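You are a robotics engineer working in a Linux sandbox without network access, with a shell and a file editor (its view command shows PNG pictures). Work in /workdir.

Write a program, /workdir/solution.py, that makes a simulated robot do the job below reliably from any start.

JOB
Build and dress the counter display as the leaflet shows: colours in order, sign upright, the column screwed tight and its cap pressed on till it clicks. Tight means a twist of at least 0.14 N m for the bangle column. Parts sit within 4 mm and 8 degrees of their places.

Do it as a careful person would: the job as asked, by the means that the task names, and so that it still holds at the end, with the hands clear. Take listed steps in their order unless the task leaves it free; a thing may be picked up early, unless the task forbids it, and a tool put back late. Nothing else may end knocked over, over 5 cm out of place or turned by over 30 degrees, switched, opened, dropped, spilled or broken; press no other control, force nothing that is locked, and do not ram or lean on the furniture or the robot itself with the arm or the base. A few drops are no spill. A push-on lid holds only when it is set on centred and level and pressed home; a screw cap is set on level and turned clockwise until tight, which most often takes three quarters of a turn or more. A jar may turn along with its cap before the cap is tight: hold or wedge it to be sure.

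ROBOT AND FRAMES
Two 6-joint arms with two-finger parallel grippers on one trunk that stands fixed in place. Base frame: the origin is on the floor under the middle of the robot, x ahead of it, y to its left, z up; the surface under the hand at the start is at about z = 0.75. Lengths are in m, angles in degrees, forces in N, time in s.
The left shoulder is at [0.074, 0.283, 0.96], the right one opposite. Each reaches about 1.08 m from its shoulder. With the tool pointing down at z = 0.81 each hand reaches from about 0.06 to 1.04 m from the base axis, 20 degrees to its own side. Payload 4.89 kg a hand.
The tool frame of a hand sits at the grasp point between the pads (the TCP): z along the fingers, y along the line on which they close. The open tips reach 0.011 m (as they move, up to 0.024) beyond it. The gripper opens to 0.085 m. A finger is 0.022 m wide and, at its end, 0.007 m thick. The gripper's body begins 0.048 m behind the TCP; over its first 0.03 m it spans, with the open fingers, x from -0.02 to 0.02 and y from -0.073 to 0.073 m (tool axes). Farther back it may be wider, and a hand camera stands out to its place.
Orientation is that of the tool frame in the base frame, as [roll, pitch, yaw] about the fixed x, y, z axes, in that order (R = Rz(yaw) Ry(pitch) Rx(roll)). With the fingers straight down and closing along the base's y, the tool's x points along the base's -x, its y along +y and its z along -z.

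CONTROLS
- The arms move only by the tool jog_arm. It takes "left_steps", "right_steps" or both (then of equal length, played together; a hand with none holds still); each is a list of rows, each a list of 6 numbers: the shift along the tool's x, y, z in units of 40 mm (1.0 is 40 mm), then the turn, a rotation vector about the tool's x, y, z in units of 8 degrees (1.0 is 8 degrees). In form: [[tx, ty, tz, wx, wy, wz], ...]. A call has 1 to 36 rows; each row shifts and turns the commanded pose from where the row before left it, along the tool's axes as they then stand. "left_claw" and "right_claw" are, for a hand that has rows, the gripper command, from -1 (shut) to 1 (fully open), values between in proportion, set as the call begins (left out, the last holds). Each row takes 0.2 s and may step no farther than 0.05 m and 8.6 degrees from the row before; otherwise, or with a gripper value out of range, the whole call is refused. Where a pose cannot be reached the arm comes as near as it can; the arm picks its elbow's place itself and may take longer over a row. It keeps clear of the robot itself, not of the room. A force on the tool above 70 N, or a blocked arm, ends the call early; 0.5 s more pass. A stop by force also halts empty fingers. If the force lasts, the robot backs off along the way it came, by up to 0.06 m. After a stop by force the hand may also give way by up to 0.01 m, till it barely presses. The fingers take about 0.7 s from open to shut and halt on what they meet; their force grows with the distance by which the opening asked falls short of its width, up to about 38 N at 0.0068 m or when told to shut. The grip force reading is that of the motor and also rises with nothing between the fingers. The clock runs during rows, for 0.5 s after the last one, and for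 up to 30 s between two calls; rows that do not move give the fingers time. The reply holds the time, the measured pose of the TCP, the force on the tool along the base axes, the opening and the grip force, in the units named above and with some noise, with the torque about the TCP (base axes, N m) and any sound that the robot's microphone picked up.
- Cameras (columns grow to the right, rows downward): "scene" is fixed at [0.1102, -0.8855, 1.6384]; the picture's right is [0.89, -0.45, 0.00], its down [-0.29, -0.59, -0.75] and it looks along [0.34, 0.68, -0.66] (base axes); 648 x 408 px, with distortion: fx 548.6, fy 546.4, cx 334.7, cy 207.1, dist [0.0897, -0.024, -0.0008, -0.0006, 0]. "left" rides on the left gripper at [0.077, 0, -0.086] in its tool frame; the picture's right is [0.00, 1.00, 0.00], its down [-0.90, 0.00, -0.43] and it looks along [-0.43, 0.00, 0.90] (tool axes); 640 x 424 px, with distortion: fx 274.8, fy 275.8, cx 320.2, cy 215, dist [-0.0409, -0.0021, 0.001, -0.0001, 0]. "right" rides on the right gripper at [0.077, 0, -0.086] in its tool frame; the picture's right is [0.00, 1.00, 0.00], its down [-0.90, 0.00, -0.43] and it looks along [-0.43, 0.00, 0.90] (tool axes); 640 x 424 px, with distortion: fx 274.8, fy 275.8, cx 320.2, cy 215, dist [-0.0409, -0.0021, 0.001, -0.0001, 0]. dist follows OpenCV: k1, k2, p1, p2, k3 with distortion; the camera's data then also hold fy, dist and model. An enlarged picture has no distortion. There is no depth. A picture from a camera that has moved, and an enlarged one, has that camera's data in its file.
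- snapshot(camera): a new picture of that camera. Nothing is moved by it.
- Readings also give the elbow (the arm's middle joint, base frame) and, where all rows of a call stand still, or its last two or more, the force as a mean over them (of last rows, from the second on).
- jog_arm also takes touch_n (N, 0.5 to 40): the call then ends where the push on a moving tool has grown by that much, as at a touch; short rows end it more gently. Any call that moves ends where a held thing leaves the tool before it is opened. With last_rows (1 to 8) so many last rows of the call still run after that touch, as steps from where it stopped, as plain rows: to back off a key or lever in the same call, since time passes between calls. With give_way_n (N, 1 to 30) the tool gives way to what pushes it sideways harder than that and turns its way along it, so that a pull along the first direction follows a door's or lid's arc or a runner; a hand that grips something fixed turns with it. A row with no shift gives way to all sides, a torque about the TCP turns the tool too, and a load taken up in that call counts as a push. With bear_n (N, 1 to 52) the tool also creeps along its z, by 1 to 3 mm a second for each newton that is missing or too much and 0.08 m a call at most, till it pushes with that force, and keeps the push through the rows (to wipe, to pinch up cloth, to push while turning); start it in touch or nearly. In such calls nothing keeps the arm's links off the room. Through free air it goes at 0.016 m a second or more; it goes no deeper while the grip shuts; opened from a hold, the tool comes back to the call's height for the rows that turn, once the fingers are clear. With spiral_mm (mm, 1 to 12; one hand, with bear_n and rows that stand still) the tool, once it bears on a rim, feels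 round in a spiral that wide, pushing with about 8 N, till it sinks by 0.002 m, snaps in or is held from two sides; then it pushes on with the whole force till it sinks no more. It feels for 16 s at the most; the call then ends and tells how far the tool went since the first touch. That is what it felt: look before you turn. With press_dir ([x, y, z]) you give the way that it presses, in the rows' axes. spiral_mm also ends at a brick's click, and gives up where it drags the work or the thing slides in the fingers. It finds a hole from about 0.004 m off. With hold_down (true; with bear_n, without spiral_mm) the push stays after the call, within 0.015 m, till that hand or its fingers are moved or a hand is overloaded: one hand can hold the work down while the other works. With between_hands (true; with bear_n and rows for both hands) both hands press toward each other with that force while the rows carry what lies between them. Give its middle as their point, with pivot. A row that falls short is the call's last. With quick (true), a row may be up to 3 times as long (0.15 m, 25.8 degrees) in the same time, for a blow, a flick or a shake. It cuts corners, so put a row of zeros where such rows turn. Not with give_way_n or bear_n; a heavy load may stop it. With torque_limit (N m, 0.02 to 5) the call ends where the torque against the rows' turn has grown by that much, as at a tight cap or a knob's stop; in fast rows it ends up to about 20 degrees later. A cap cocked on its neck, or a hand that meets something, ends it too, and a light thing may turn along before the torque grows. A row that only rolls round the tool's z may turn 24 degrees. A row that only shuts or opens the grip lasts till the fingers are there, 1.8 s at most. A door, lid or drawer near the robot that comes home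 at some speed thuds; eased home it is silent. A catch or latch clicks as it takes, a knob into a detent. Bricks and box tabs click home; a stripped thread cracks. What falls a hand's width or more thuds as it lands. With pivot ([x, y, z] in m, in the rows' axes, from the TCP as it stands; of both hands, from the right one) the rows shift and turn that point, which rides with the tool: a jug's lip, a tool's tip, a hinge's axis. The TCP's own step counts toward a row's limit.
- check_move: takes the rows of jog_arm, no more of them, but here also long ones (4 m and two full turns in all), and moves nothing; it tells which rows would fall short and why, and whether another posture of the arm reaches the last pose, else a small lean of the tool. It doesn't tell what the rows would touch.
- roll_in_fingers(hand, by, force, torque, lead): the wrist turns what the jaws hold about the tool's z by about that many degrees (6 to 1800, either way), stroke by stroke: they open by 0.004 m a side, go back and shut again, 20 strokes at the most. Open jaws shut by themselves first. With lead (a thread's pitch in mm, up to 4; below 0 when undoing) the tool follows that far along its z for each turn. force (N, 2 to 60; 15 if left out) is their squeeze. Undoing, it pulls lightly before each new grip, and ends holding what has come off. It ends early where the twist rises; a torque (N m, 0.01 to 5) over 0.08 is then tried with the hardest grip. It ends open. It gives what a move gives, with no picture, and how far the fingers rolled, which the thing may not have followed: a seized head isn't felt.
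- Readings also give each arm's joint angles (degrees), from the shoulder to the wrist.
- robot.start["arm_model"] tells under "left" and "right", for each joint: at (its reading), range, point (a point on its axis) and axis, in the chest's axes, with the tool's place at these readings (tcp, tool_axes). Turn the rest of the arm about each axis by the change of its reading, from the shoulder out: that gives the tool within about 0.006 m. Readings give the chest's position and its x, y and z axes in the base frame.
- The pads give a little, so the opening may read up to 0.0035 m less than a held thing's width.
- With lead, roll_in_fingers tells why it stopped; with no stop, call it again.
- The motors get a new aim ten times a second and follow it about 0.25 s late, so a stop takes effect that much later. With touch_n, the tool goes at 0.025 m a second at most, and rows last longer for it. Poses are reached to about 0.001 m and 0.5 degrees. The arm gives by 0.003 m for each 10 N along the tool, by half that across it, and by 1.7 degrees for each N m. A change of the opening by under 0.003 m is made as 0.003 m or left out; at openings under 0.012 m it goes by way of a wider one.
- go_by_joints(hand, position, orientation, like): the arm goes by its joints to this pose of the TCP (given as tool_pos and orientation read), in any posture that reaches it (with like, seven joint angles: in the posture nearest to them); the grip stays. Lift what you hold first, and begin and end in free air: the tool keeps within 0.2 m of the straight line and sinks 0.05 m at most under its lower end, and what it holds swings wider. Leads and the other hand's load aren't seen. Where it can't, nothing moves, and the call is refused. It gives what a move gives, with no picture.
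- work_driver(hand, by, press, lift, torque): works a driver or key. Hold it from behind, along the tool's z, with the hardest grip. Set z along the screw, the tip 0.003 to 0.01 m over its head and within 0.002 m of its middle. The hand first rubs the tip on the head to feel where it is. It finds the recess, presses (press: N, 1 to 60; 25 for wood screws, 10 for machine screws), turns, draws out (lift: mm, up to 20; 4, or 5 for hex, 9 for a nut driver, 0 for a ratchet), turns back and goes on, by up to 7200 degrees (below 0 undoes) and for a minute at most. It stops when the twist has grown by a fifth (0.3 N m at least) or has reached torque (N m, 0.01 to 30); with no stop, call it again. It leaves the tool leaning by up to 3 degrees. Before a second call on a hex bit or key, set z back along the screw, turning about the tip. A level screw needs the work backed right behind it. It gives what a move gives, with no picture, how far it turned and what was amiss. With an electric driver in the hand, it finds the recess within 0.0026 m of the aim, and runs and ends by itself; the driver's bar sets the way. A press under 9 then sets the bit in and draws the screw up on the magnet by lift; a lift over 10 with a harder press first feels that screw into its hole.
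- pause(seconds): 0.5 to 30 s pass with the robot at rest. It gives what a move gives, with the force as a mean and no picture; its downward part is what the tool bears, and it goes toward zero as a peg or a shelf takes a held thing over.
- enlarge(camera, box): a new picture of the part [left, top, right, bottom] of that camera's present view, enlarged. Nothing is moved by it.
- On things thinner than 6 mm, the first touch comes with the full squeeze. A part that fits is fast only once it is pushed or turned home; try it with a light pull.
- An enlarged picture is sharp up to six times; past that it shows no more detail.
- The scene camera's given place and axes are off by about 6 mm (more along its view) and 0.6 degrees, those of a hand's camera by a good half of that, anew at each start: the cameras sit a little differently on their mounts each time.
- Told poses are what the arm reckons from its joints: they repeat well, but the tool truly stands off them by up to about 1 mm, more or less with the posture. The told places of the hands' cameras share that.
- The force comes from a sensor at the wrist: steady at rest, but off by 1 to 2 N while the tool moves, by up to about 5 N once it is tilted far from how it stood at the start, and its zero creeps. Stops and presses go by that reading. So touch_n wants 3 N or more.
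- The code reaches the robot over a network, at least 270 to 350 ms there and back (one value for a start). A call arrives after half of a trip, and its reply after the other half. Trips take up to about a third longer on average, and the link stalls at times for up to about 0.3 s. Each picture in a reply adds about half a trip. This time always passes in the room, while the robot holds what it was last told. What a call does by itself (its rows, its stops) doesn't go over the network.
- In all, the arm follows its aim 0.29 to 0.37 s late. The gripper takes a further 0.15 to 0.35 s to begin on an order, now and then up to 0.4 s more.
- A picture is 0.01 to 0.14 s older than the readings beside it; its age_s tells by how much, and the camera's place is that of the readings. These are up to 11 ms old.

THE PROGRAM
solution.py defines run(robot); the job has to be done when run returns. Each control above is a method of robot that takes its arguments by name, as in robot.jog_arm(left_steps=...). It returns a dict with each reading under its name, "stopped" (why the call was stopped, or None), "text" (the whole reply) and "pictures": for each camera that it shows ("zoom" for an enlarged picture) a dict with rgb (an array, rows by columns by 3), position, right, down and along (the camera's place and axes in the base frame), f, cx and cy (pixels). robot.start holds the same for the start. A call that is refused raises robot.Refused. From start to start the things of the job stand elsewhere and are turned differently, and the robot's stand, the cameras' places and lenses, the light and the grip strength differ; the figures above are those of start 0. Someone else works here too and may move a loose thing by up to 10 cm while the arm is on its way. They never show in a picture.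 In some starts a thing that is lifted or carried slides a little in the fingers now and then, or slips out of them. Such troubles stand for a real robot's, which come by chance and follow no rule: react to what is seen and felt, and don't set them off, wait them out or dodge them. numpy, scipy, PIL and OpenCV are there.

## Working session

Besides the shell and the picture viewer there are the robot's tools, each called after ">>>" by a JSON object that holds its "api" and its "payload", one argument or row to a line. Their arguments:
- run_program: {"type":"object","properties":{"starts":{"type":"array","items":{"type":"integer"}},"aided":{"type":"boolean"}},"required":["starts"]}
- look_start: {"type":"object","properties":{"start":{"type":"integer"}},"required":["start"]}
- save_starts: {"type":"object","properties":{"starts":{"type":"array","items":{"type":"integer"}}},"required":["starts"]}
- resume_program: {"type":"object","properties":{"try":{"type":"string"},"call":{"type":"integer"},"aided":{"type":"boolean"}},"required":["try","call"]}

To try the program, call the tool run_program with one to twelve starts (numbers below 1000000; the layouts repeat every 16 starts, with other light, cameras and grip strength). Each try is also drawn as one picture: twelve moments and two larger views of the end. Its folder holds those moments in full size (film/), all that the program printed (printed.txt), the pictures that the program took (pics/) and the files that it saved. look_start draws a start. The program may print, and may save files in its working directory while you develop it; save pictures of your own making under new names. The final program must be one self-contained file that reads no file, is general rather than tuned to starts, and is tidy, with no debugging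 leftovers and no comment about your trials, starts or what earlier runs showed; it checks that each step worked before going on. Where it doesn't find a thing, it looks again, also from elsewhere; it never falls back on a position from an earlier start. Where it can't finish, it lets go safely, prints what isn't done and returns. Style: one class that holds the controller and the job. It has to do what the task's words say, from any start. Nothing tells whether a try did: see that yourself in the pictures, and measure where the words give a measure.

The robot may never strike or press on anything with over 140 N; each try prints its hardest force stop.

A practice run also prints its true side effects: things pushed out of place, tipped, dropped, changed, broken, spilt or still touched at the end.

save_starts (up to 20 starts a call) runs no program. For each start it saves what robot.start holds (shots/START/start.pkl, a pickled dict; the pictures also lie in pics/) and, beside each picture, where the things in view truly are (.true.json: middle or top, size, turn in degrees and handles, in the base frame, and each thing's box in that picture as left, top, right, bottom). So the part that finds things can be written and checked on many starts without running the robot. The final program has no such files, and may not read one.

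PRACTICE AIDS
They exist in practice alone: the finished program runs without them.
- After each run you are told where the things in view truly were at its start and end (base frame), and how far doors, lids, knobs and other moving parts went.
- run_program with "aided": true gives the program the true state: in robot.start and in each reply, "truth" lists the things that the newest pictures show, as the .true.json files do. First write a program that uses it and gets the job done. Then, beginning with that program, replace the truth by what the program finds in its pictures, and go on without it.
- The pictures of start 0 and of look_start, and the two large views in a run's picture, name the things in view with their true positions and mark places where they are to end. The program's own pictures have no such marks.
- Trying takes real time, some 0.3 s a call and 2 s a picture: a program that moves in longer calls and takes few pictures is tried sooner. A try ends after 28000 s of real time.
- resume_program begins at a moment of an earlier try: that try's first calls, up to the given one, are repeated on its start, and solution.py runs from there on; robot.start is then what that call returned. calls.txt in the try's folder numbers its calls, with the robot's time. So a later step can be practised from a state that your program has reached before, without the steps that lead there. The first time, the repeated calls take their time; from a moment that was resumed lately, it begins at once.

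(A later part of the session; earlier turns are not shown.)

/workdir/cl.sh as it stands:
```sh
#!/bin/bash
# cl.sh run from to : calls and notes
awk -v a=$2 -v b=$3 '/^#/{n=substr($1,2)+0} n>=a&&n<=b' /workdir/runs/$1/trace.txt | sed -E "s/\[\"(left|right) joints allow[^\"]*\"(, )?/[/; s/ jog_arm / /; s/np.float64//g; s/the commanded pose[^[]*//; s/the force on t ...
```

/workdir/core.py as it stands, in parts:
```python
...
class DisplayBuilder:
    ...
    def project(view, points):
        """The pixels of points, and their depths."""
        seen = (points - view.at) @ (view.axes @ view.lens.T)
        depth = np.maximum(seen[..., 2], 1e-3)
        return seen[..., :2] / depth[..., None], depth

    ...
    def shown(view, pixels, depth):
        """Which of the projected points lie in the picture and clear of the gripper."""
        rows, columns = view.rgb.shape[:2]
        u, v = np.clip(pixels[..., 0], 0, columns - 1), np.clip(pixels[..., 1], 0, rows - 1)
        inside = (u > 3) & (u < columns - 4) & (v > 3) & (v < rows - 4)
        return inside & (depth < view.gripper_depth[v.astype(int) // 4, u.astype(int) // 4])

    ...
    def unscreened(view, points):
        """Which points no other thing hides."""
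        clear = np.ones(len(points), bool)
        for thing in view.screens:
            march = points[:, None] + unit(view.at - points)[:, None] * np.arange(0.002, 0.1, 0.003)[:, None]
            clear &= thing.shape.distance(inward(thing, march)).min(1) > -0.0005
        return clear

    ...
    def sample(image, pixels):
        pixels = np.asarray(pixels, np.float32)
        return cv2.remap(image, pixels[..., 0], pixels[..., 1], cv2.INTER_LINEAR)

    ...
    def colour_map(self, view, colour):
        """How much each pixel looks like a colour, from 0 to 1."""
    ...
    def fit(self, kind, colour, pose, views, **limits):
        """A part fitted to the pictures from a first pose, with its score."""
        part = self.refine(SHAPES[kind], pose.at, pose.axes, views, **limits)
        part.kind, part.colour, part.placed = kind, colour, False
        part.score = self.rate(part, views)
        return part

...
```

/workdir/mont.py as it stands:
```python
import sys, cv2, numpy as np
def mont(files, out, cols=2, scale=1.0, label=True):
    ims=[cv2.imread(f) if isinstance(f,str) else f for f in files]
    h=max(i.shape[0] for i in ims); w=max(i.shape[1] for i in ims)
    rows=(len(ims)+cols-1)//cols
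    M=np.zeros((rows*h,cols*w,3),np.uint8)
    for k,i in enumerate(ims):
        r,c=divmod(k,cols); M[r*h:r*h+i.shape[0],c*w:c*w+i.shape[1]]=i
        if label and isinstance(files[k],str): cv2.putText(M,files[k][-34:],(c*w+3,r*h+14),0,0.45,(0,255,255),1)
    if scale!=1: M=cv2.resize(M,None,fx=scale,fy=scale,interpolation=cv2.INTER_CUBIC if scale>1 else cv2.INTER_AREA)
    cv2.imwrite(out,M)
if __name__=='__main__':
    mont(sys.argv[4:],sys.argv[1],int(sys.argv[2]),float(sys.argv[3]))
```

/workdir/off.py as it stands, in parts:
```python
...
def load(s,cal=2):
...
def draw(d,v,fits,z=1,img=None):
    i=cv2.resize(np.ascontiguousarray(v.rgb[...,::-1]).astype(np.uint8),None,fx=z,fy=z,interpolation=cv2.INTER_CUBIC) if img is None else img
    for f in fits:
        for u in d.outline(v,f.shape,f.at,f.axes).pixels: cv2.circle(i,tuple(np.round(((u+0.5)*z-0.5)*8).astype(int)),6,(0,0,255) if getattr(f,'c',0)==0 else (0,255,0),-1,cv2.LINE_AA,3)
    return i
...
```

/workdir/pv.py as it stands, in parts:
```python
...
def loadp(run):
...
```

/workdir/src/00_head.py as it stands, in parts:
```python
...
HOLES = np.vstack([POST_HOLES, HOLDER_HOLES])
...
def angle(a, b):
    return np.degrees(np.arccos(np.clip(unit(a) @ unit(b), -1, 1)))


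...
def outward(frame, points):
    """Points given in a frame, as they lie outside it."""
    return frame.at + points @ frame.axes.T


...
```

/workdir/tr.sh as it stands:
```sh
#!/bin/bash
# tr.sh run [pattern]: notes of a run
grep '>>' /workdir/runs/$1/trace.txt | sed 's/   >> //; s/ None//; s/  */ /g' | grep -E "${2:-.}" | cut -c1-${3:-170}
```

>>> {"api": "run_program", "payload": {
  "starts": [24,25,26,27,28,29,30,31],
  "aided": true
}}

```text
start 24: the simulator could not run this start; take another

start 25: the simulator could not run this start; take another

start 26: the program ran to its end; ended at 1723 s after 685 calls; force stops 0; side effects: none; picture: runs/022_start26/film.png
truly, at the start (base frame, m): short ring post middle [0.712, 0.242, 0.788], turned 111.0 degrees; resin ring middle [0.45, 0.306, 0.767], turned -116.0 degrees; medium ring post middle [0.665, 0.201, 0.797], turned -90.0 degrees; resin ring middle [0.4, 0.328, 0.767], turned 54.0 degrees; tall ring post middle [0.572, 0.186, 0.802], turned 101.0 degrees; resin ring middle [0.496, 0.314, 0.767], turned -15.0 degrees; medium ring post middle [0.707, 0.285, 0.795], turned 106.0 degrees; resin ring middle [0.449, 0.156, 0.767], turned 151.0 degrees; short ring post middle [0.721, 0.148, 0.776], turned -10.0 degrees; resin ring middle [0.631, 0.376, 0.763], turned 48.0 degrees; sign holder middle [0.61, 0.32, 0.812], turned -90.0 degrees; sign holder middle [0.61, 0.26, 0.812], turned -90.0 degrees; display sign middle [0.445, 0.0, 0.794], turned -90.0 degrees; small resin bangle middle [0.533, -0.384, 0.765], turned -141.0 degrees; small resin bangle middle [0.401, -0.226, 0.769], turned -92.0 degrees; small resin bangle middle [0.43, -0.34, 0.769], turned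 -155.0 degrees
truly, at the end (base frame, m): short ring post middle [0.555, -0.05, 0.796], turned 176.0 degrees; resin ring middle [0.554, 0.126, 0.801], turned -164.0 degrees; medium ring post middle [0.555, 0.082, 0.803], turned -132.0 degrees; resin ring middle [0.554, 0.082, 0.815], turned 12.0 degrees; tall ring post middle [0.555, 0.038, 0.81], turned 58.0 degrees; resin ring middle [0.554, 0.038, 0.829], turned -11.0 degrees; medium ring post middle [0.555, -0.006, 0.803], turned 66.0 degrees; resin ring middle [0.555, -0.006, 0.815], turned 110.0 degrees; short ring post middle [0.555, 0.126, 0.796], turned 21.0 degrees; resin ring middle [0.555, -0.05, 0.801], turned -23.0 degrees; sign holder middle [0.64, -0.041, 0.818], turned -90.0 degrees; sign holder middle [0.641, 0.115, 0.818], turned -90.0 degrees; display sign middle [0.64, 0.037, 0.876], turned -90.0 degrees; small resin bangle middle [0.601, -0.106, 0.789], turned -51.0 degrees; small resin bangle middle [0.6, -0.106, 0.803], turned -109.0 degrees; small resin bangle middle [0.601, -0.107, 0.817], turned -151.0 degrees
DONE
calls 685 cpu 195 time 1723.1

start 27: the program ran to its end; ended at 939 s after 358 calls; force stops 0; side effects: none; picture: runs/022_start27/film.png
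truly, at the start (base frame, m): short ring post middle [0.713, 0.295, 0.776], turned -123.0 degrees; resin ring middle [0.493, 0.403, 0.767], turned 31.0 degrees; medium ring post middle [0.703, 0.219, 0.761], turned -83.0 degrees; resin ring middle [0.324, 0.155, 0.755], turned 6.0 degrees; tall ring post middle [0.511, 0.236, 0.802], turned 34.0 degrees; resin ring middle [0.448, 0.4, 0.767], turned -95.0 degrees; medium ring post middle [0.655, 0.311, 0.795], turned 48.0 degrees; resin ring middle [0.331, 0.043, 0.755], turned 57.0 degrees; short ring post middle [0.652, 0.062, 0.788], turned -126.0 degrees; resin ring middle [0.387, 0.372, 0.767], turned 165.0 degrees; sign holder middle [0.56, 0.37, 0.812], turned -90.0 degrees; sign holder middle [0.56, 0.31, 0.812], turned -90.0 degrees; display sign middle [0.395, 0.05, 0.794], turned -90.0 degrees; small resin bangle middle [0.458, -0.304, 0.769], turned -140.0 degrees; small resin bangle middle [0.331, -0.187, 0.765], turned -164.0 degrees; small resin bangle middle [0.357, -0.332, 0.764], turned 2.0 degrees
truly, at the end (base frame, m): short ring post middle [0.713, 0.295, 0.776], turned -123.0 degrees; resin ring middle [0.493, 0.403, 0.767], turned 30.0 degrees; medium ring post middle [0.703, 0.219, 0.761], turned -83.0 degrees; resin ring middle [0.324, 0.155, 0.755], turned 6.0 degrees; tall ring post middle [0.511, 0.236, 0.802], turned 34.0 degrees; resin ring middle [0.448, 0.4, 0.767], turned -95.0 degrees; medium ring post middle [0.655, 0.311, 0.795], turned 48.0 degrees; resin ring middle [0.331, 0.043, 0.755], turned 57.0 degrees; short ring post middle [0.652, 0.062, 0.788], turned -126.0 degrees; resin ring middle [0.387, 0.372, 0.767], turned 165.0 degrees; sign holder middle [0.589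, 0.009, 0.818], turned -90.0 degrees; sign holder middle [0.59, 0.165, 0.818], turned -90.0 degrees; display sign middle [0.59, 0.086, 0.876], turned -90.0 degrees; small resin bangle middle [0.55, -0.056, 0.789], turned -142.0 degrees; small resin bangle middle [0.331, -0.187, 0.765], turned -164.0 degrees; small resin bangle middle [0.356, -0.332, 0.764], turned 2.0 degrees
olour, outward(self.base, step.place.at))
  File "solution.py", line 1286, in locate
    raise RuntimeError(f"the {colour} {kind} is not to be found")
RuntimeError: the teal bangle is not to be found

calls 358 cpu 172 time 938.4

start 28: the simulator could not run this start; take another

start 29: the simulator could not run this start; take another

start 30: the simulator could not run this start; take another

start 31: the program ran to its end; ended at 2355 s after 880 calls; force stops 0; side effects: none; picture: runs/022_start31/film.png
truly, at the start (base frame, m): short ring post middle [0.73, 0.081, 0.761], turned -84.0 degrees; resin ring middle [0.433, 0.183, 0.767], turned -29.0 degrees; medium ring post middle [0.721, 0.139, 0.761], turned 93.0 degrees; resin ring middle [0.335, 0.009, 0.761], turned 105.0 degrees; tall ring post middle [0.512, 0.291, 0.802], turned 80.0 degrees; resin ring middle [0.658, 0.36, 0.767], turned 83.0 degrees; medium ring post middle [0.699, 0.293, 0.783], turned 48.0 degrees; resin ring middle [0.421, 0.39, 0.767], turned -152.0 degrees; short ring post middle [0.671, 0.237, 0.776], turned 7.0 degrees; resin ring middle [0.623, 0.438, 0.755], turned -67.0 degrees; sign holder middle [0.56, 0.37, 0.812], turned -90.0 degrees; sign holder middle [0.56, 0.31, 0.812], turned -90.0 degrees; display sign middle [0.395, 0.05, 0.794], turned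 -90.0 degrees; small resin bangle middle [0.501, -0.187, 0.769], turned 30.0 degrees; small resin bangle middle [0.44, -0.28, 0.769], turned -170.0 degrees; small resin bangle middle [0.347, -0.123, 0.769], turned -71.0 degrees
truly, at the end (base frame, m): short ring post middle [0.506, 0.0, 0.796], turned -154.0 degrees; resin ring middle [0.504, 0.176, 0.801], turned -72.0 degrees; medium ring post middle [0.506, 0.044, 0.803], turned 49.0 degrees; resin ring middle [0.505, 0.132, 0.815], turned 62.0 degrees; tall ring post middle [0.506, 0.089, 0.81], turned 38.0 degrees; resin ring middle [0.505, 0.088, 0.829], turned 83.0 degrees; medium ring post middle [0.506, 0.132, 0.803], turned 8.0 degrees; resin ring middle [0.505, 0.044, 0.815], turned 163.0 degrees; short ring post middle [0.505, 0.176, 0.796], turned -5.0 degrees; resin ring middle [0.505, 0.0, 0.801], turned -41.0 degrees; sign holder middle [0.591, 0.01, 0.818], turned -89.0 degrees; sign holder middle [0.591, 0.166, 0.818], turned -89.0 degrees; display sign middle [0.591, 0.088, 0.876], turned 90.0 degrees; small resin bangle middle [0.552, -0.055, 0.789], turned 26.0 degrees; small resin bangle middle [0.551, -0.055, 0.803], turned -172.0 degrees; small resin bangle middle [0.552, -0.055, 0.817], turned -72.0 degrees
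.colour, outward(self.base, step.place.at))
  File "solution.py", line 1286, in locate
    raise RuntimeError(f"the {colour} {kind} is not to be found")
RuntimeError: the wine sign is not to be found

calls 880 cpu 298 time 2354.2
```

```bash
cd /workdir; ls runs | tail -12; ./tr.sh 022_start27 . 190 | sed -n '/==== step 4/,$p' | head -40; echo; ./tr.sh 022_start31 . 190 | sed -n '/==== step 19/,$p' | head -30
```

```text
021_start20
021_start21
021_start22
021_start23
022_start24
022_start25
022_start26
022_start27
022_start28
022_start29
022_start30
022_start31
==== step 4 bangle teal call 243
fits [0.81]
inspect bangle teal s0.81 tilt0.5 moved[-0.05 -0.02 -0.08] err[ 0.08 -0.06 -0.08] t0
off [ -91.4 -247.3 -19.6] 0.0
plan ('right', True, 0, 0.1, 0.7, 12, 6, 0.003)
last bangle teal s0.79 tilt0.0 moved[ 0.04 -0.05 -0. ] err[ 0.13 -0.1 -0. ] t0
holes [1 2 3 4] [[0.19, -0.01], [0.02, -0.05], [-0.15, -0.03], [-0.25, 0.03]]
held bangle teal s0.55 tilt0.3 err[-0.17 -0.48 -0. ] t0 [ 0.46 -0.06 0. ] 0.0 | steady 0.55 slid 0.58 [-0.35 -0.12 1.2 ] -0.8
seat [ 0.3 0. -0.8]
base [0.74 0.74 0.76] [-0.75 -0.05 0. ] 0.22
fits [0.37, 0.4, 0.39, 0.36, 0.31]
inspect bangle teal s0.36 tilt0.0 moved[ 0.38 0.02 -2.15] err[-0.19 -0.5 -0.35] t0
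FAIL Traceback (most recent call last):

==== step 19 review - call 759
fits [0.67, 0.61]
inspect sign wine s0.67 tilt0.5 moved[ 3.21 0.16 -2.45] err[ 2.41 0.84 -2.46] t0
off [ 3.2 0.1 -2.5] 0.5
plan ('left', True, 0, 0.0, 0.4, 12, 12, 0.0)
last sign wine s0.00 tilt0.5 moved[0.91 0.12 0. ] err[ 3.32 0.97 -2.46] t0
fits [0.71, 0.61]
inspect sign wine s0.71 tilt0.0 moved[-0.36 -0.14 0.83] err[ 2.05 0.7 -1.63] t0
off [ 2.8 0. -1.6] 0.0
plan ('left', True, 0, 0.0, 0.4, 12, 12, 0.0)
last sign wine s0.65 tilt0.0 moved[-1.93 0.44 -0. ] err[ 0.11 1.15 -1.63] t0
holes [] []
held sign wine s0.70 tilt0.5 err[ 0.68 0.72 -2.34] t1 [ 0.25 -0.27 -0. ] 0.0 | steady 0.7 slid 0.78 [ 5.79 0.06 -0.12] -3.1
seat [-0.8 0.3 10. ]
push [-0.3 -0.2 10. ]
base [0.72 0.72 0.74] [0.1 0.87 0. ] 0.23
fits [0.37, 0.07]
inspect sign wine s0.37 tilt6.7 moved[ 1.9 -2.87 -4.12] err[ 0.82 0.66 -6.16] t8
FAIL nt call last):
```

```bash
cd /workdir && for s in 26 27 31; do echo "--- $s"; ./tr.sh 022_start$s '====|stock|lost|again|blocked|missed|stuck|no way|spiral|FAIL|^cap [0-9]' 140 | awk '/====/{h=$3" "$4" "$5" @"$7;next}{print h": "$0}'; grep -c 'left the tool' runs/022_start$s/trace.txt; ./tr.sh 022_start$s '====|^seat' 100 | awk '/====/{if(n>2)print h,n; h=$3" "$4" "$5;n=0;next}{n++}'; done; cat pv.py
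```

```text
--- 26
: stock 19 [('teal', 'bangle', np.float64(0.48)), ('black', 'bangle', np.float64(0.45)), ('purple', 'ring', np.float64(0.42)), ('gold', 'holde
8 cap gold @354: cap 40 True [ 0.7 -0.3 -3.9]
0
0 holder gold 3
13 tall post 13
--- 27
: stock 19 [('black', 'bangle', np.float64(0.48)), ('red', 'ring', np.float64(0.47)), ('blue', 'ring', np.float64(0.49)), ('gold', 'holder', n
4 bangle teal @243: FAIL Traceback (most recent call last):
0
--- 31
: stock 19 [('orange', 'ring', np.float64(0.48)), ('green', 'ring', np.float64(0.49)), ('purple', 'ring', np.float64(0.36)), ('gold', 'holder'
1 holder gold @90: again
1 holder gold @90: spiral [ 3.3 -0.2 13.2]
1 holder gold @90: again
8 cap gold @446: cap 40 True [ 0.4 0.3 -4.3]
19 review - @759: FAIL nt call last):
0
1 holder gold 27
3 column white 3
9 short post 3
# python3 pv.py run idx... : overlays of noted fits
from off import *
import sys
def loadp(run):
    S,P=pickle.load(open(f'/workdir/runs/{run}/pics.pkl','rb'))
    d=DisplayBuilder.__new__(DisplayBuilder); vars(d).update({k:v for k,v in S.items() if k not in('k','n')}); d.held=None
    d.leaflet.shape=SHAPES['leaflet']; d.base.shape=SHAPES['base']; d.board.shape=SHAPES['board']; d.map_ground(); d.parts=[]; out=[]
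    for n,tag,fit,prior,hand,png,lens,told,op,t,others in P:
        rgb=cv2.imdecode(png,1)[...,::-1]; d.pose=lambda h:shifted(told,d.offset[h]); d.readings[hand+'_opening']=op
        v=d.make_view(hand,dict(rgb=rgb,f=lens[0,0],fy=lens[1,1],cx=lens[0,2],cy=lens[1,2]))
        fit.shape=SHAPES[fit.kind]
        for o in others: o.shape=SHAPES[o.kind]
        v.screens=[o for o in others+[d.base,d.board] if o.shape.distance(inward(o,np.linspace(fit.at,v.at,20))).min()<max(fit.shape.size)/2+0.01]
        out.append(NS(n=n,tag=tag,fit=fit,prior=prior,view=v,truth=t,others=others))
    return d,out
if __name__=='__main__':
    d,P=loadp(sys.argv[1]); sel=sys.argv[2:]; I=[]
    for p in P:
        if not sel or str(p.n) in sel or p.tag in sel or p.fit.kind.split()[0] in sel:
            i=draw(d,p.view,[p.fit]); i=cv2.resize(i,(640,424)); cv2.putText(i,f'{p.n} {p.tag} {p.fit.score:.2f}',(5,22),0,.7,(255,255,0),2); I.append(i)
    mont(I,'v/a.png',3 if len(I)<=9 else 4,1 if len(I)<=6 else .75)
```

```bash
cd /workdir && export OMP_NUM_THREADS=1 OPENBLAS_NUM_THREADS=1; ls runs/022_start24 runs/022_start25; cat runs/022_start24/printed.txt 2>/dev/null | tail -3; python3 -c "
import pickle
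for r in ('022_start27','022_start31'):
    S,P=pickle.load(open(f'runs/{r}/pics.pkl','rb')); print([(p[0],p[1],p[2].kind) for p in P][-12:])
"; cat off.py | head -50
```

```text
runs/022_start24:
pics
printed.txt
solution.py

runs/022_start25:
pics
printed.txt
solution.py
[(161, 'last', 'column'), (168, 'held', 'column'), (179, 'inspect', 'column'), (179, 'inspect', 'column'), (243, 'inspect', 'column'), (243, 'inspect', 'column'), (248, 'inspect', 'bangle'), (248, 'inspect', 'bangle'), (250, 'last', 'bangle'), (257, 'held', 'bangle'), (268, 'inspect', 'bangle'), (268, 'inspect', 'bangle')]
[(749, 'held', 'ring'), (759, 'inspect', 'ring'), (759, 'inspect', 'ring'), (763, 'inspect', 'sign'), (763, 'inspect', 'sign'), (765, 'last', 'sign'), (769, 'inspect', 'sign'), (769, 'inspect', 'sign'), (771, 'last', 'sign'), (778, 'held', 'sign'), (789, 'inspect', 'sign'), (789, 'inspect', 'sign')]
import pickle,glob,time,numpy as np,cv2
from types import SimpleNamespace as NS
from core import *
from mont import mont
np.set_printoptions(precision=4,suppress=True,linewidth=160)
def load(s,cal=2):
    B0,st,L=pickle.load(open(glob.glob(f'/workdir/runs/00[78]_start{s}/log.pkl')[0],'rb'))
    d=DisplayBuilder(NS(start=st)); V=[]; T={}
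    if cal==2: d.mount,d.offset,d.base=pickle.load(open('/workdir/cal.pkl','rb'))[s]
    for tag,h,r,last in L:
        d.readings.update(last); v=d.make_view(h,r['pictures'][h]); v.tag=tag; v.last=last; V.append(v)
        for t in r['truth']: T[(t['name'],tuple(t['centre']))]=t
    d.B0=B0
    if cal==1:
        d.base=next(b for b in map(d.match_base,V) if b); d.ok=d.solve_mounts(V)
    if cal:
        d.base.shape=SHAPES['base']; d.board=NS(at=d.base.at.copy(),axes=d.base.axes.copy(),shape=SHAPES['board']); d.map_ground()
        d.measure_white(V); d.fits=[]
    return d,V,list(T.values())
def draw(d,v,fits,z=1,img=None):
    i=cv2.resize(np.ascontiguousarray(v.rgb[...,::-1]).astype(np.uint8),None,fx=z,fy=z,interpolation=cv2.INTER_CUBIC) if img is None else img
    for f in fits:
        for u in d.outline(v,f.shape,f.at,f.axes).pixels: cv2.circle(i,tuple(np.round(((u+0.5)*z-0.5)*8).astype(int)),6,(0,0,255) if getattr(f,'c',0)==0 else (0,255,0),-1,cv2.LINE_AA,3)
    return i
def crop(d,v,f,size=320,mm=110):
    u,dep=d.project(v,f.at); half=mm*1e-3*v.lens[0,0]/dep/2; z=size/2/half
    M=np.array([[z,0,size/2-z*u[0]],[0,z,size/2-z*u[1]]]); i=cv2.warpAffine(np.ascontiguousarray(v.rgb[...,::-1]).astype(np.uint8),M,(size,size),flags=cv2.INTER_CUBIC)
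    for p in d.outline(v,f.shape,f.at,f.axes).pixels: cv2.circle(i,tuple(np.round((M@[*p,1])*8).astype(int)),7,(0,0,255),-1,cv2.LINE_AA,3)
    return i
def load2(s,pat='009'):
    st,L,T,(m,o,b,lf)=pickle.load(open(glob.glob(f'/workdir/runs/{pat}_start{s}/log.pkl')[0],'rb'))
    d=DisplayBuilder(NS(start=st)); d.mount,d.offset,d.base=m,o,b; d.base.shape=SHAPES['base']; d.board=NS(at=b.at,axes=b.axes,shape=SHAPES['board']); d.map_ground(); V=[]; d.fits=[]
    for k,a,p,last in L:
        d.readings.update(last); v=d.make_view(a['camera'],p); v.tag=k; v.last=last; V.append(v)
    d.measure_white(V[1:11]); d.leaflet=NS(at=lf[0],axes=lf[1],shape=SHAPES['leaflet']); d.aim={h:d.pose(h) for h in SIDE}
    return d,V,T
```

```bash
cd /workdir && export OMP_NUM_THREADS=1 OPENBLAS_NUM_THREADS=1; ls runs/022_start2{4,5,8,9}/pics | head -0; for s in 24 25 28 29 30; do ls runs/022_start$s/pics | wc -l; ls -l --time-style=full-iso runs/022_start$s/pics | tail -1 | cut -c20-; done; python3 pv.py 022_start27 268 && cp v/a.png v/b.png && python3 pv.py 022_start31 763 769 789 && python3 -c "
import cv2,numpy as np
a=cv2.imread('v/a.png'); b=cv2.imread('v/b.png'); print(a.shape,b.shape)
c=np.zeros((a.shape[0]+b.shape[0],a.shape[1],3),np.uint8); c[:a.shape[0]]=a; c[a.shape[0]:,:b.shape[1]]=b; cv2.imwrite('v/a.png',cv2.resize(c,None,fx=.85,fy=.85,interpolation=cv2.INTER_AREA))"
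```

```text
68
agent 411291 1970-01-01 00:00:00.000000000 +0000 085_left.png
68
agent 357287 1970-01-01 00:00:00.000000000 +0000 084_left.png
68
agent 399310 1970-01-01 00:00:00.000000000 +0000 084_left.png
68
agent 328555 1970-01-01 00:00:00.000000000 +0000 083_left.png
58
agent 422443 1970-01-01 00:00:00.000000000 +0000 071_left.png
(848, 1920, 3) (424, 1920, 3)
```

View /workdir/v/a.png

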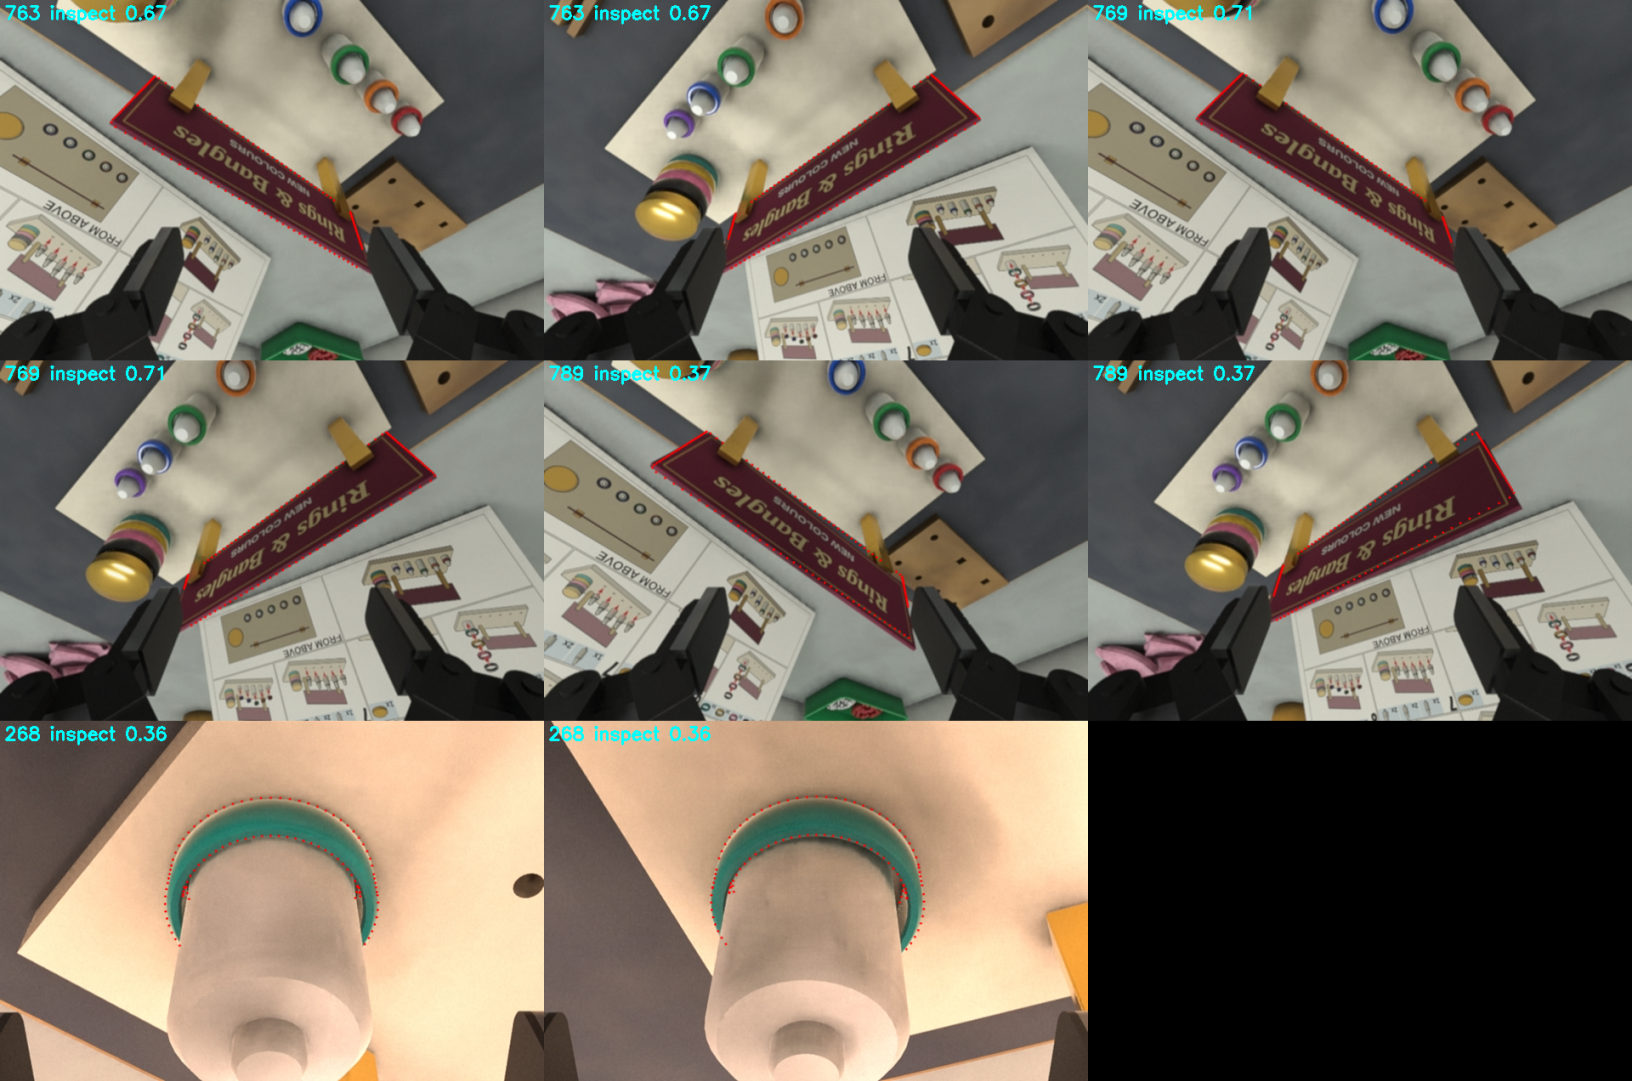

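```bash
cd /workdir && export OMP_NUM_THREADS=1 OPENBLAS_NUM_THREADS=1; cat > t_col.py <<'EOF'
from pv import *
import collections
runs=sys.argv[1:]
for r in runs:
    d,P=loadp(r); out=collections.defaultdict(list); W=collections.defaultdict(list); M=collections.defaultdict(list)
    for p in P:
        v=p.view
        if p.tag!='inspect' or p.fit.score<0.3: continue
        pts=outward(p.fit,p.fit.shape.core); px,dep=d.project(v,pts); seen=d.shown(v,px,dep)&d.unscreened(v,pts)
        if seen.sum()<10: continue
        c=np.median(d.sample(v.rgb,[px])[0,seen],0); tint=d.sample(d.colour_map(v,p.fit.colour),[px])[0,seen].mean()
        out[p.fit.colour,v.hand].append((*c,tint))
        px,dep=d.project(v,outward(d.base,HOLES+[0.02,0,0])); W[v.hand]+=list(d.sample(v.rgb,[px])[0,d.shown(v,px,dep)])
    print(r,{h:np.median(W[h],0).round().tolist() for h in W},{h:round(float(w)) for h,w in d.white.items()})
    s=''
    for (c,h),L in sorted(out.items()):
        R,G,B,t=np.median(L,0); ch=(R-(G+B)/2+0.866j*(G-B))/(max(R,G,B)+10)
        s+=f' {c[:3]}{h[0]}:{np.degrees(np.angle(ch)):.0f}/{abs(ch):.2f}/{np.min(np.array(L)[:,3]):.2f}'
    print(s)
EOF
python3 t_col.py 021_start17 021_start19 021_start20 021_start21 021_start22 021_start23 022_start26 022_start27 022_start31
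```

```text
021_start17 {'left': [155.0, 154.0, 141.0], 'right': [172.0, 168.0, 150.0]} {'left': 184, 'right': 186}
 blar:122/0.02/0.49 blul:-137/0.59/0.87 goll:41/0.54/0.74 golr:44/0.53/0.90 grel:139/0.47/0.71 oral:26/0.56/0.59 pinr:-18/0.39/0.87 purl:-97/0.45/0.71 redl:-3/0.62/0.91 tear:177/0.58/0.82 whil:121/0.04/0.99 whir:74/0.04/0.99 winl:-15/0.42/0.65 winr:-11/0.46/0.70 yelr:47/0.64/0.91
021_start19 {'left': [153.0, 143.0, 126.0], 'right': [186.0, 176.0, 152.0]} {'left': 180, 'right': 195}
 blar:52/0.03/0.43 blul:-139/0.54/0.86 goll:39/0.56/0.99 golr:43/0.55/0.95 grel:131/0.45/0.78 oral:26/0.60/0.90 pinr:-12/0.40/0.78 purl:-91/0.41/0.78 redl:-0/0.62/0.89 tear:172/0.53/0.62 whil:59/0.09/0.91 whir:55/0.07/0.97 winl:-4/0.44/0.20 yelr:45/0.64/0.92
021_start20 {'left': [162.0, 158.0, 144.0], 'right': [178.0, 174.0, 154.0]} {'left': 179, 'right': 196}
 blar:121/0.02/0.34 blul:-138/0.58/0.91 goll:40/0.55/0.95 golr:45/0.53/0.93 grel:137/0.45/0.77 oral:25/0.61/0.86 pinr:-18/0.39/0.89 purl:-97/0.45/0.75 redl:-2/0.61/0.93 tear:175/0.51/0.75 whil:98/0.04/0.98 whir:84/0.04/0.99 winl:-12/0.44/0.62 yelr:48/0.64/0.90
021_start21 {'left': [176.0, 169.0, 150.0], 'right': [208.0, 199.0, 173.0]} {'left': 182, 'right': 205}
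 blar:68/0.02/0.16 blul:-135/0.58/0.91 goll:39/0.57/0.97 golr:44/0.54/0.91 grel:135/0.47/0.83 oral:25/0.61/0.90 pinr:-13/0.39/0.81 purl:-91/0.39/0.76 redl:-2/0.64/0.93 tear:170/0.50/0.62 whil:73/0.07/0.98 whir:63/0.06/0.99 winl:-10/0.45/0.62 yelr:46/0.65/0.94
021_start22 {'left': [170.0, 162.0, 144.0], 'right': [200.0, 190.0, 164.0]} {'left': 195, 'right': 224}
 blar:45/0.05/0.52 blul:-138/0.57/0.91 goll:36/0.57/0.77 golr:43/0.54/0.92 grel:133/0.46/0.86 oral:22/0.60/0.88 pinr:-15/0.40/0.83 purl:-92/0.41/0.80 redl:-2/0.61/0.91 tear:173/0.51/0.69 whil:72/0.04/0.96 whir:60/0.07/0.99 winl:-11/0.47/0.62 yelr:46/0.64/0.90
021_start23 {'left': [168.0, 158.0, 144.0], 'right': [186.0, 167.0, 151.0]} {'left': 193, 'right': 212}
 blar:-16/0.04/0.39 blul:-137/0.61/0.98 blur:-134/0.54/0.88 goll:37/0.55/0.96 golr:40/0.54/0.93 grel:136/0.45/0.83 oral:23/0.61/0.91 pinr:-14/0.40/0.86 purl:-94/0.43/0.82 redl:-1/0.66/0.92 tear:176/0.54/0.74 whil:48/0.06/0.97 whir:29/0.06/0.96 winl:-11/0.47/0.62 yelr:44/0.63/0.89
022_start26 {'left': [208.0, 196.0, 170.0], 'right': [218.0, 210.0, 184.0]} {'left': 245, 'right': 240}
 blar:23/0.02/0.31 blul:-136/0.54/0.89 goll:39/0.56/0.98 golr:44/0.54/0.87 grel:131/0.46/0.79 oral:25/0.60/0.89 pinr:-14/0.39/0.80 purl:-90/0.41/0.77 redl:0/0.65/0.91 tear:170/0.48/0.66 whil:58/0.09/0.94 whir:63/0.06/0.98 winl:-7/0.47/0.57 yelr:47/0.63/0.90
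022_start27 {'left': [241.0, 226.0, 201.0], 'right': [254.0, 217.0, 177.0]} {'left': 254, 'right': 254}
 goll:36/0.57/0.87 tear:162/0.39/0.14 whir:23/0.23/0.65 winl:-9/0.48/0.56
022_start31 {'left': [169.0, 163.0, 144.0], 'right': [174.0, 163.0, 142.0]} {'left': 188, 'right': 196}
 blar:54/0.05/0.46 blul:-137/0.57/0.94 goll:40/0.55/0.97 golr:43/0.54/0.93 grel:130/0.43/0.82 oral:24/0.61/0.89 pinr:-13/0.39/0.83 purl:-92/0.43/0.80 redl:-1/0.65/0.92 tear:174/0.55/0.67 whil:72/0.06/0.89 whir:56/0.08/0.97 winl:-9/0.46/0.54 yelr:46/0.64/0.92
```

```bash
cd /workdir && cat runs/02[12]_start*/trace.txt | grep '>> \(inspect\|last\)' | awk '{k=$2" "$3; for(i=3;i<=6;i++) if($i~/^s[01]\./){s=substr($i,2)}; a[k]=a[k]" "s} END{for(k in a)print k":"a[k]}' | python3 -c "
import sys,numpy as np
for l in sorted(sys.stdin):
    k,v=l.split(':'); v=np.sort(np.array(v.split(),float)); print(k,len(v),'low',v[:7],'med',np.median(v))"; ./cl.sh 022_start31 96 112 190 | grep -v '^#' ; ./tr.sh 022_start31 . 150 | sed -n '/==== step 1 /,/==== step 2/p' | awk '/^seat/{printf "%s ",$0;next}{print}'; ./tr.sh 022_start26 . 150 | sed -n '/==== step 13 /,/==== step 14/p' | awk '/^seat/{printf "%s ",$0;next}{print}'
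```

```text
inspect bangle 72 low [0.   0.36 0.45 0.56 0.58 0.58 0.59] med 0.75
inspect cap 19 low [0.74 0.74 0.76 0.78 0.79 0.81 0.81] med 0.84
inspect column 32 low [0.6  0.61 0.63 0.63 0.65 0.66 0.67] med 0.785
inspect holder 36 low [0.49 0.5  0.5  0.53 0.53 0.53 0.54] med 0.575
inspect medium 34 low [0.53 0.58 0.58 0.59 0.59 0.6  0.6 ] med 0.655
inspect ring 88 low [0.   0.   0.56 0.6  0.6  0.6  0.61] med 0.7
inspect short 35 low [0.54 0.58 0.58 0.59 0.6  0.61 0.61] med 0.67
inspect sign 26 low [0.37 0.46 0.59 0.61 0.66 0.67 0.68] med 0.79
inspect tall 18 low [0.53 0.58 0.61 0.61 0.61 0.62 0.62] med 0.72
last bangle 37 low [0.   0.63 0.65 0.66 0.68 0.68 0.72] med 0.79
last cap 9 low [0.73 0.73 0.74 0.75 0.78 0.79 0.79] med 0.78
last column 20 low [0.64 0.71 0.72 0.76 0.76 0.78 0.78] med 0.81
last holder 18 low [0.51 0.55 0.58 0.59 0.59 0.6  0.6 ] med 0.635
last medium 18 low [0.66 0.66 0.67 0.69 0.69 0.7  0.71] med 0.715
last ring 41 low [0.62 0.65 0.65 0.66 0.7  0.7  0.7 ] med 0.77
last short 18 low [0.65 0.66 0.67 0.68 0.7  0.71 0.72] med 0.745
last sign 14 low [0.   0.   0.   0.58 0.65 0.66 0.66] med 0.675
last tall 10 low [0.7  0.72 0.73 0.73 0.74 0.78 0.78] med 0.76
   >> holes [1 2 3 4] [[0.18,-0.11],[0.13,-0.06],[0.12,-0.1],[0.09,-0.17]]
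   >> held holder gold s0.39 tilt0.6  err[-4.43  0.27  0.57] t0 [ 4.85 -0.12  0.4 ] 0.6 | steady 0.31 slid 0.39 [ 4.85 -0.12  0.4 ] 0.6
   >> seat [-0.1  0.1 12.6]
   >> seat [ 0.7 -0.2 12.5]
   >> seat [-0.6  0.8 12.7]
   >> seat [-0.4 -0.5 12.6]
==== step 1 holder gold call 90
fits [0.57, 0.5, 0.36, 0.55, 0.55, 0.55]
inspect holder gold s0.57 tilt0.6 moved[0.24 0.74 0.59] err[0.15 0.94 0.59] t0
off [-29. 361.7 -4.9] 0.6
plan ('left', True, 0, 0.0, 0.0, 12, 12, 0.0)
last holder gold s0.62 tilt0.6 moved[-0.09 -0.06 -0. ] err[0.06 0.88 0.59] t0
holes [1 2 3 4] [[0.18, -0.11], [0.13, -0.06], [0.12, -0.1], [0.09, -0.17]]
held holder gold s0.39 tilt0.6 err[-4.43 0.27 0.57] t0 [ 4.85 -0.12 0.4 ] 0.6 | steady 0.31 slid 0.39 [ 4.85 -0.12 0.4 ] 0.6
seat [-0.1 0.1 12.6] seat [ 0.7 -0.2 12.5] seat [-0.6 0.8 12.7] seat [-0.4 -0.5 12.6] seat [ 0.8 1. 12.6] seat [-1.2 -0. 12.4] seat [ 0.7 -1.4 12.5] seat [ 1.5 0.8 12.3] seat [-1.1 1.1 12.5] seat [-0.3 -1.4 12.4] seat [ 0.2 1.3 12.5] seat [-1.3 -0.9 12.6] seat [ 1.5 -0.7 12.5] again
holes [1 2 3 4] [[0.32, 0.33], [0.29, 0.28], [0.3, 0.2], [0.29, 0.17]]
held holder gold s0.36 tilt0.3 err[-4.68 -0.19 0.31] t0 [ 0.14 -0.21 0. ] 0.0 | steady 0.36 slid 0.37 [ 1.25 -0.54 8.76] -0.4
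seat [-0.1 0.5 12.7] seat [ 0.8 -0.3 12.4] seat [-0.6 0.9 12.4] seat [-0.4 -0.8 12.4] seat [ 1.1 0.7 12.4] seat [-1. -0.1 12.3] seat [-0.3 -0.7 12.1] seat [ 1.9 0.4 12.6] seat [-0.9 1.1 12.4] seat [-0.3 -1.6 12.6] seat [ 0.4 1.4 12.4] seat [-1.6 -0.8 12.3] seat [ 0.9 -1. 12.4] spiral [ 3.3 -0.2 13.2]
again
holes [1 2 3 4] [[0.31, -0.17], [0.33, -0.19], [0.38, -0.27], [0.37, -0.33]]
held holder gold s0.44 tilt2.4 err[-0.79 0.02 -0.4 ] t0 [-3.42 -0.02 0.17] -2.5 | steady 0.34 slid 0.44 [-3.42 -0.02 0.17] -2.5
seat [0.1 0.1 0.5] push [0.3 0. 0.5]
base [0.58 0.58 0.65] [-0.54 0.05 0. ] 0.0
fits [0.53, 0.53, 0.38, 0.52, 0.52, 0.49]
inspect holder gold s0.53 tilt0.9 moved[-0.01 0.1 -0.24] err[ 0.77 0.13 -0.29] t0
off [ 0.7 -0.2 0.5] 0.0
==== step 2 sign wine call 176
==== step 13 tall post white call 486
fits [0.81]
inspect tall post white s0.81 tilt0.2 moved[0.54 0.17 0.39] err[0.36 0.24 0.39] t0
off [ 18.5 148.3 -7.5] 0.0
plan ('left', True, 0, 0.0, 0.1, 12, 8, 0.0)
last tall post white s0.80 tilt0.0 moved[-0.03 -0.39 0. ] err[ 0.33 -0.15 0. ] t0
holes [2 5] [[0.21, 0.93], [-2.54, -0.63]]
held tall post white s0.67 tilt0.2 err[ 0.84 -0.24 -0.6 ] t0 [-0.2 -0.06 -0. ] 0.0 | steady 0.67 slid 0.66 [-0.74 -0.07 0.6 ] 0.8
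seat [ 0.2 -0.2 12.4] seat [ 0.6 0.6 12.4] seat [-0.8 0.7 12.5] seat [ 0. -0.8 12.3] seat [-0.1 0.3 12.4] seat [ 0.1 0.2 12.3] seat [-0.2 -0.9 12.3] seat [ 1.4 1.1 12.3] seat [-1.6 0.2 12.3] seat [ 0.1 -1. 12.2] seat [-0.4 1.2 12.3] seat [-1.3 -0.5 12.5] seat [ 1.6 -0.6 0.3] push [ 1.7 -0.6 0.3]
base [0.82 0.82 0.83] [ 0.21 -0. 0. ] 0.01
fits [0.62, 0.59]
inspect tall post white s0.62 tilt0.1 moved[0.01 0.25 0.45] err[ 0.15 -0.28 0.25] t0
off [ 0.6 -0.2 0.5] 0.0
==== step 14 ring red call 534
```

```bash
cd /workdir && export OMP_NUM_THREADS=1 OPENBLAS_NUM_THREADS=1; cat > t_h.py <<'EOF'
from pv import *
I=[]
for r in sys.argv[1:]:
    d,P=loadp(r)
    for p in P:
        if (p.tag=='held' and p.fit.kind=='holder' and r in('022_start31','021_start21') and len(I)<6 and p.fit.score<0.6) or (p.tag=='last' and p.fit.kind=='sign' and p.fit.score<0.1):
            p.prior.shape=p.fit.shape; p.prior.c=1
            i=draw(d,p.view,[p.fit,p.prior]); i=cv2.resize(i,(640,424)); cv2.putText(i,f'{r[-2:]} {p.n} {p.tag} {p.fit.score:.2f}',(5,22),0,.7,(255,255,0),2); I.append(i)
mont(I[:9],'v/a.png',3,.85)
EOF
python3 t_h.py 022_start31 021_start21 021_start17 021_start19 021_start20 021_start22 021_start23 022_start26
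```

```text
(no output)
```

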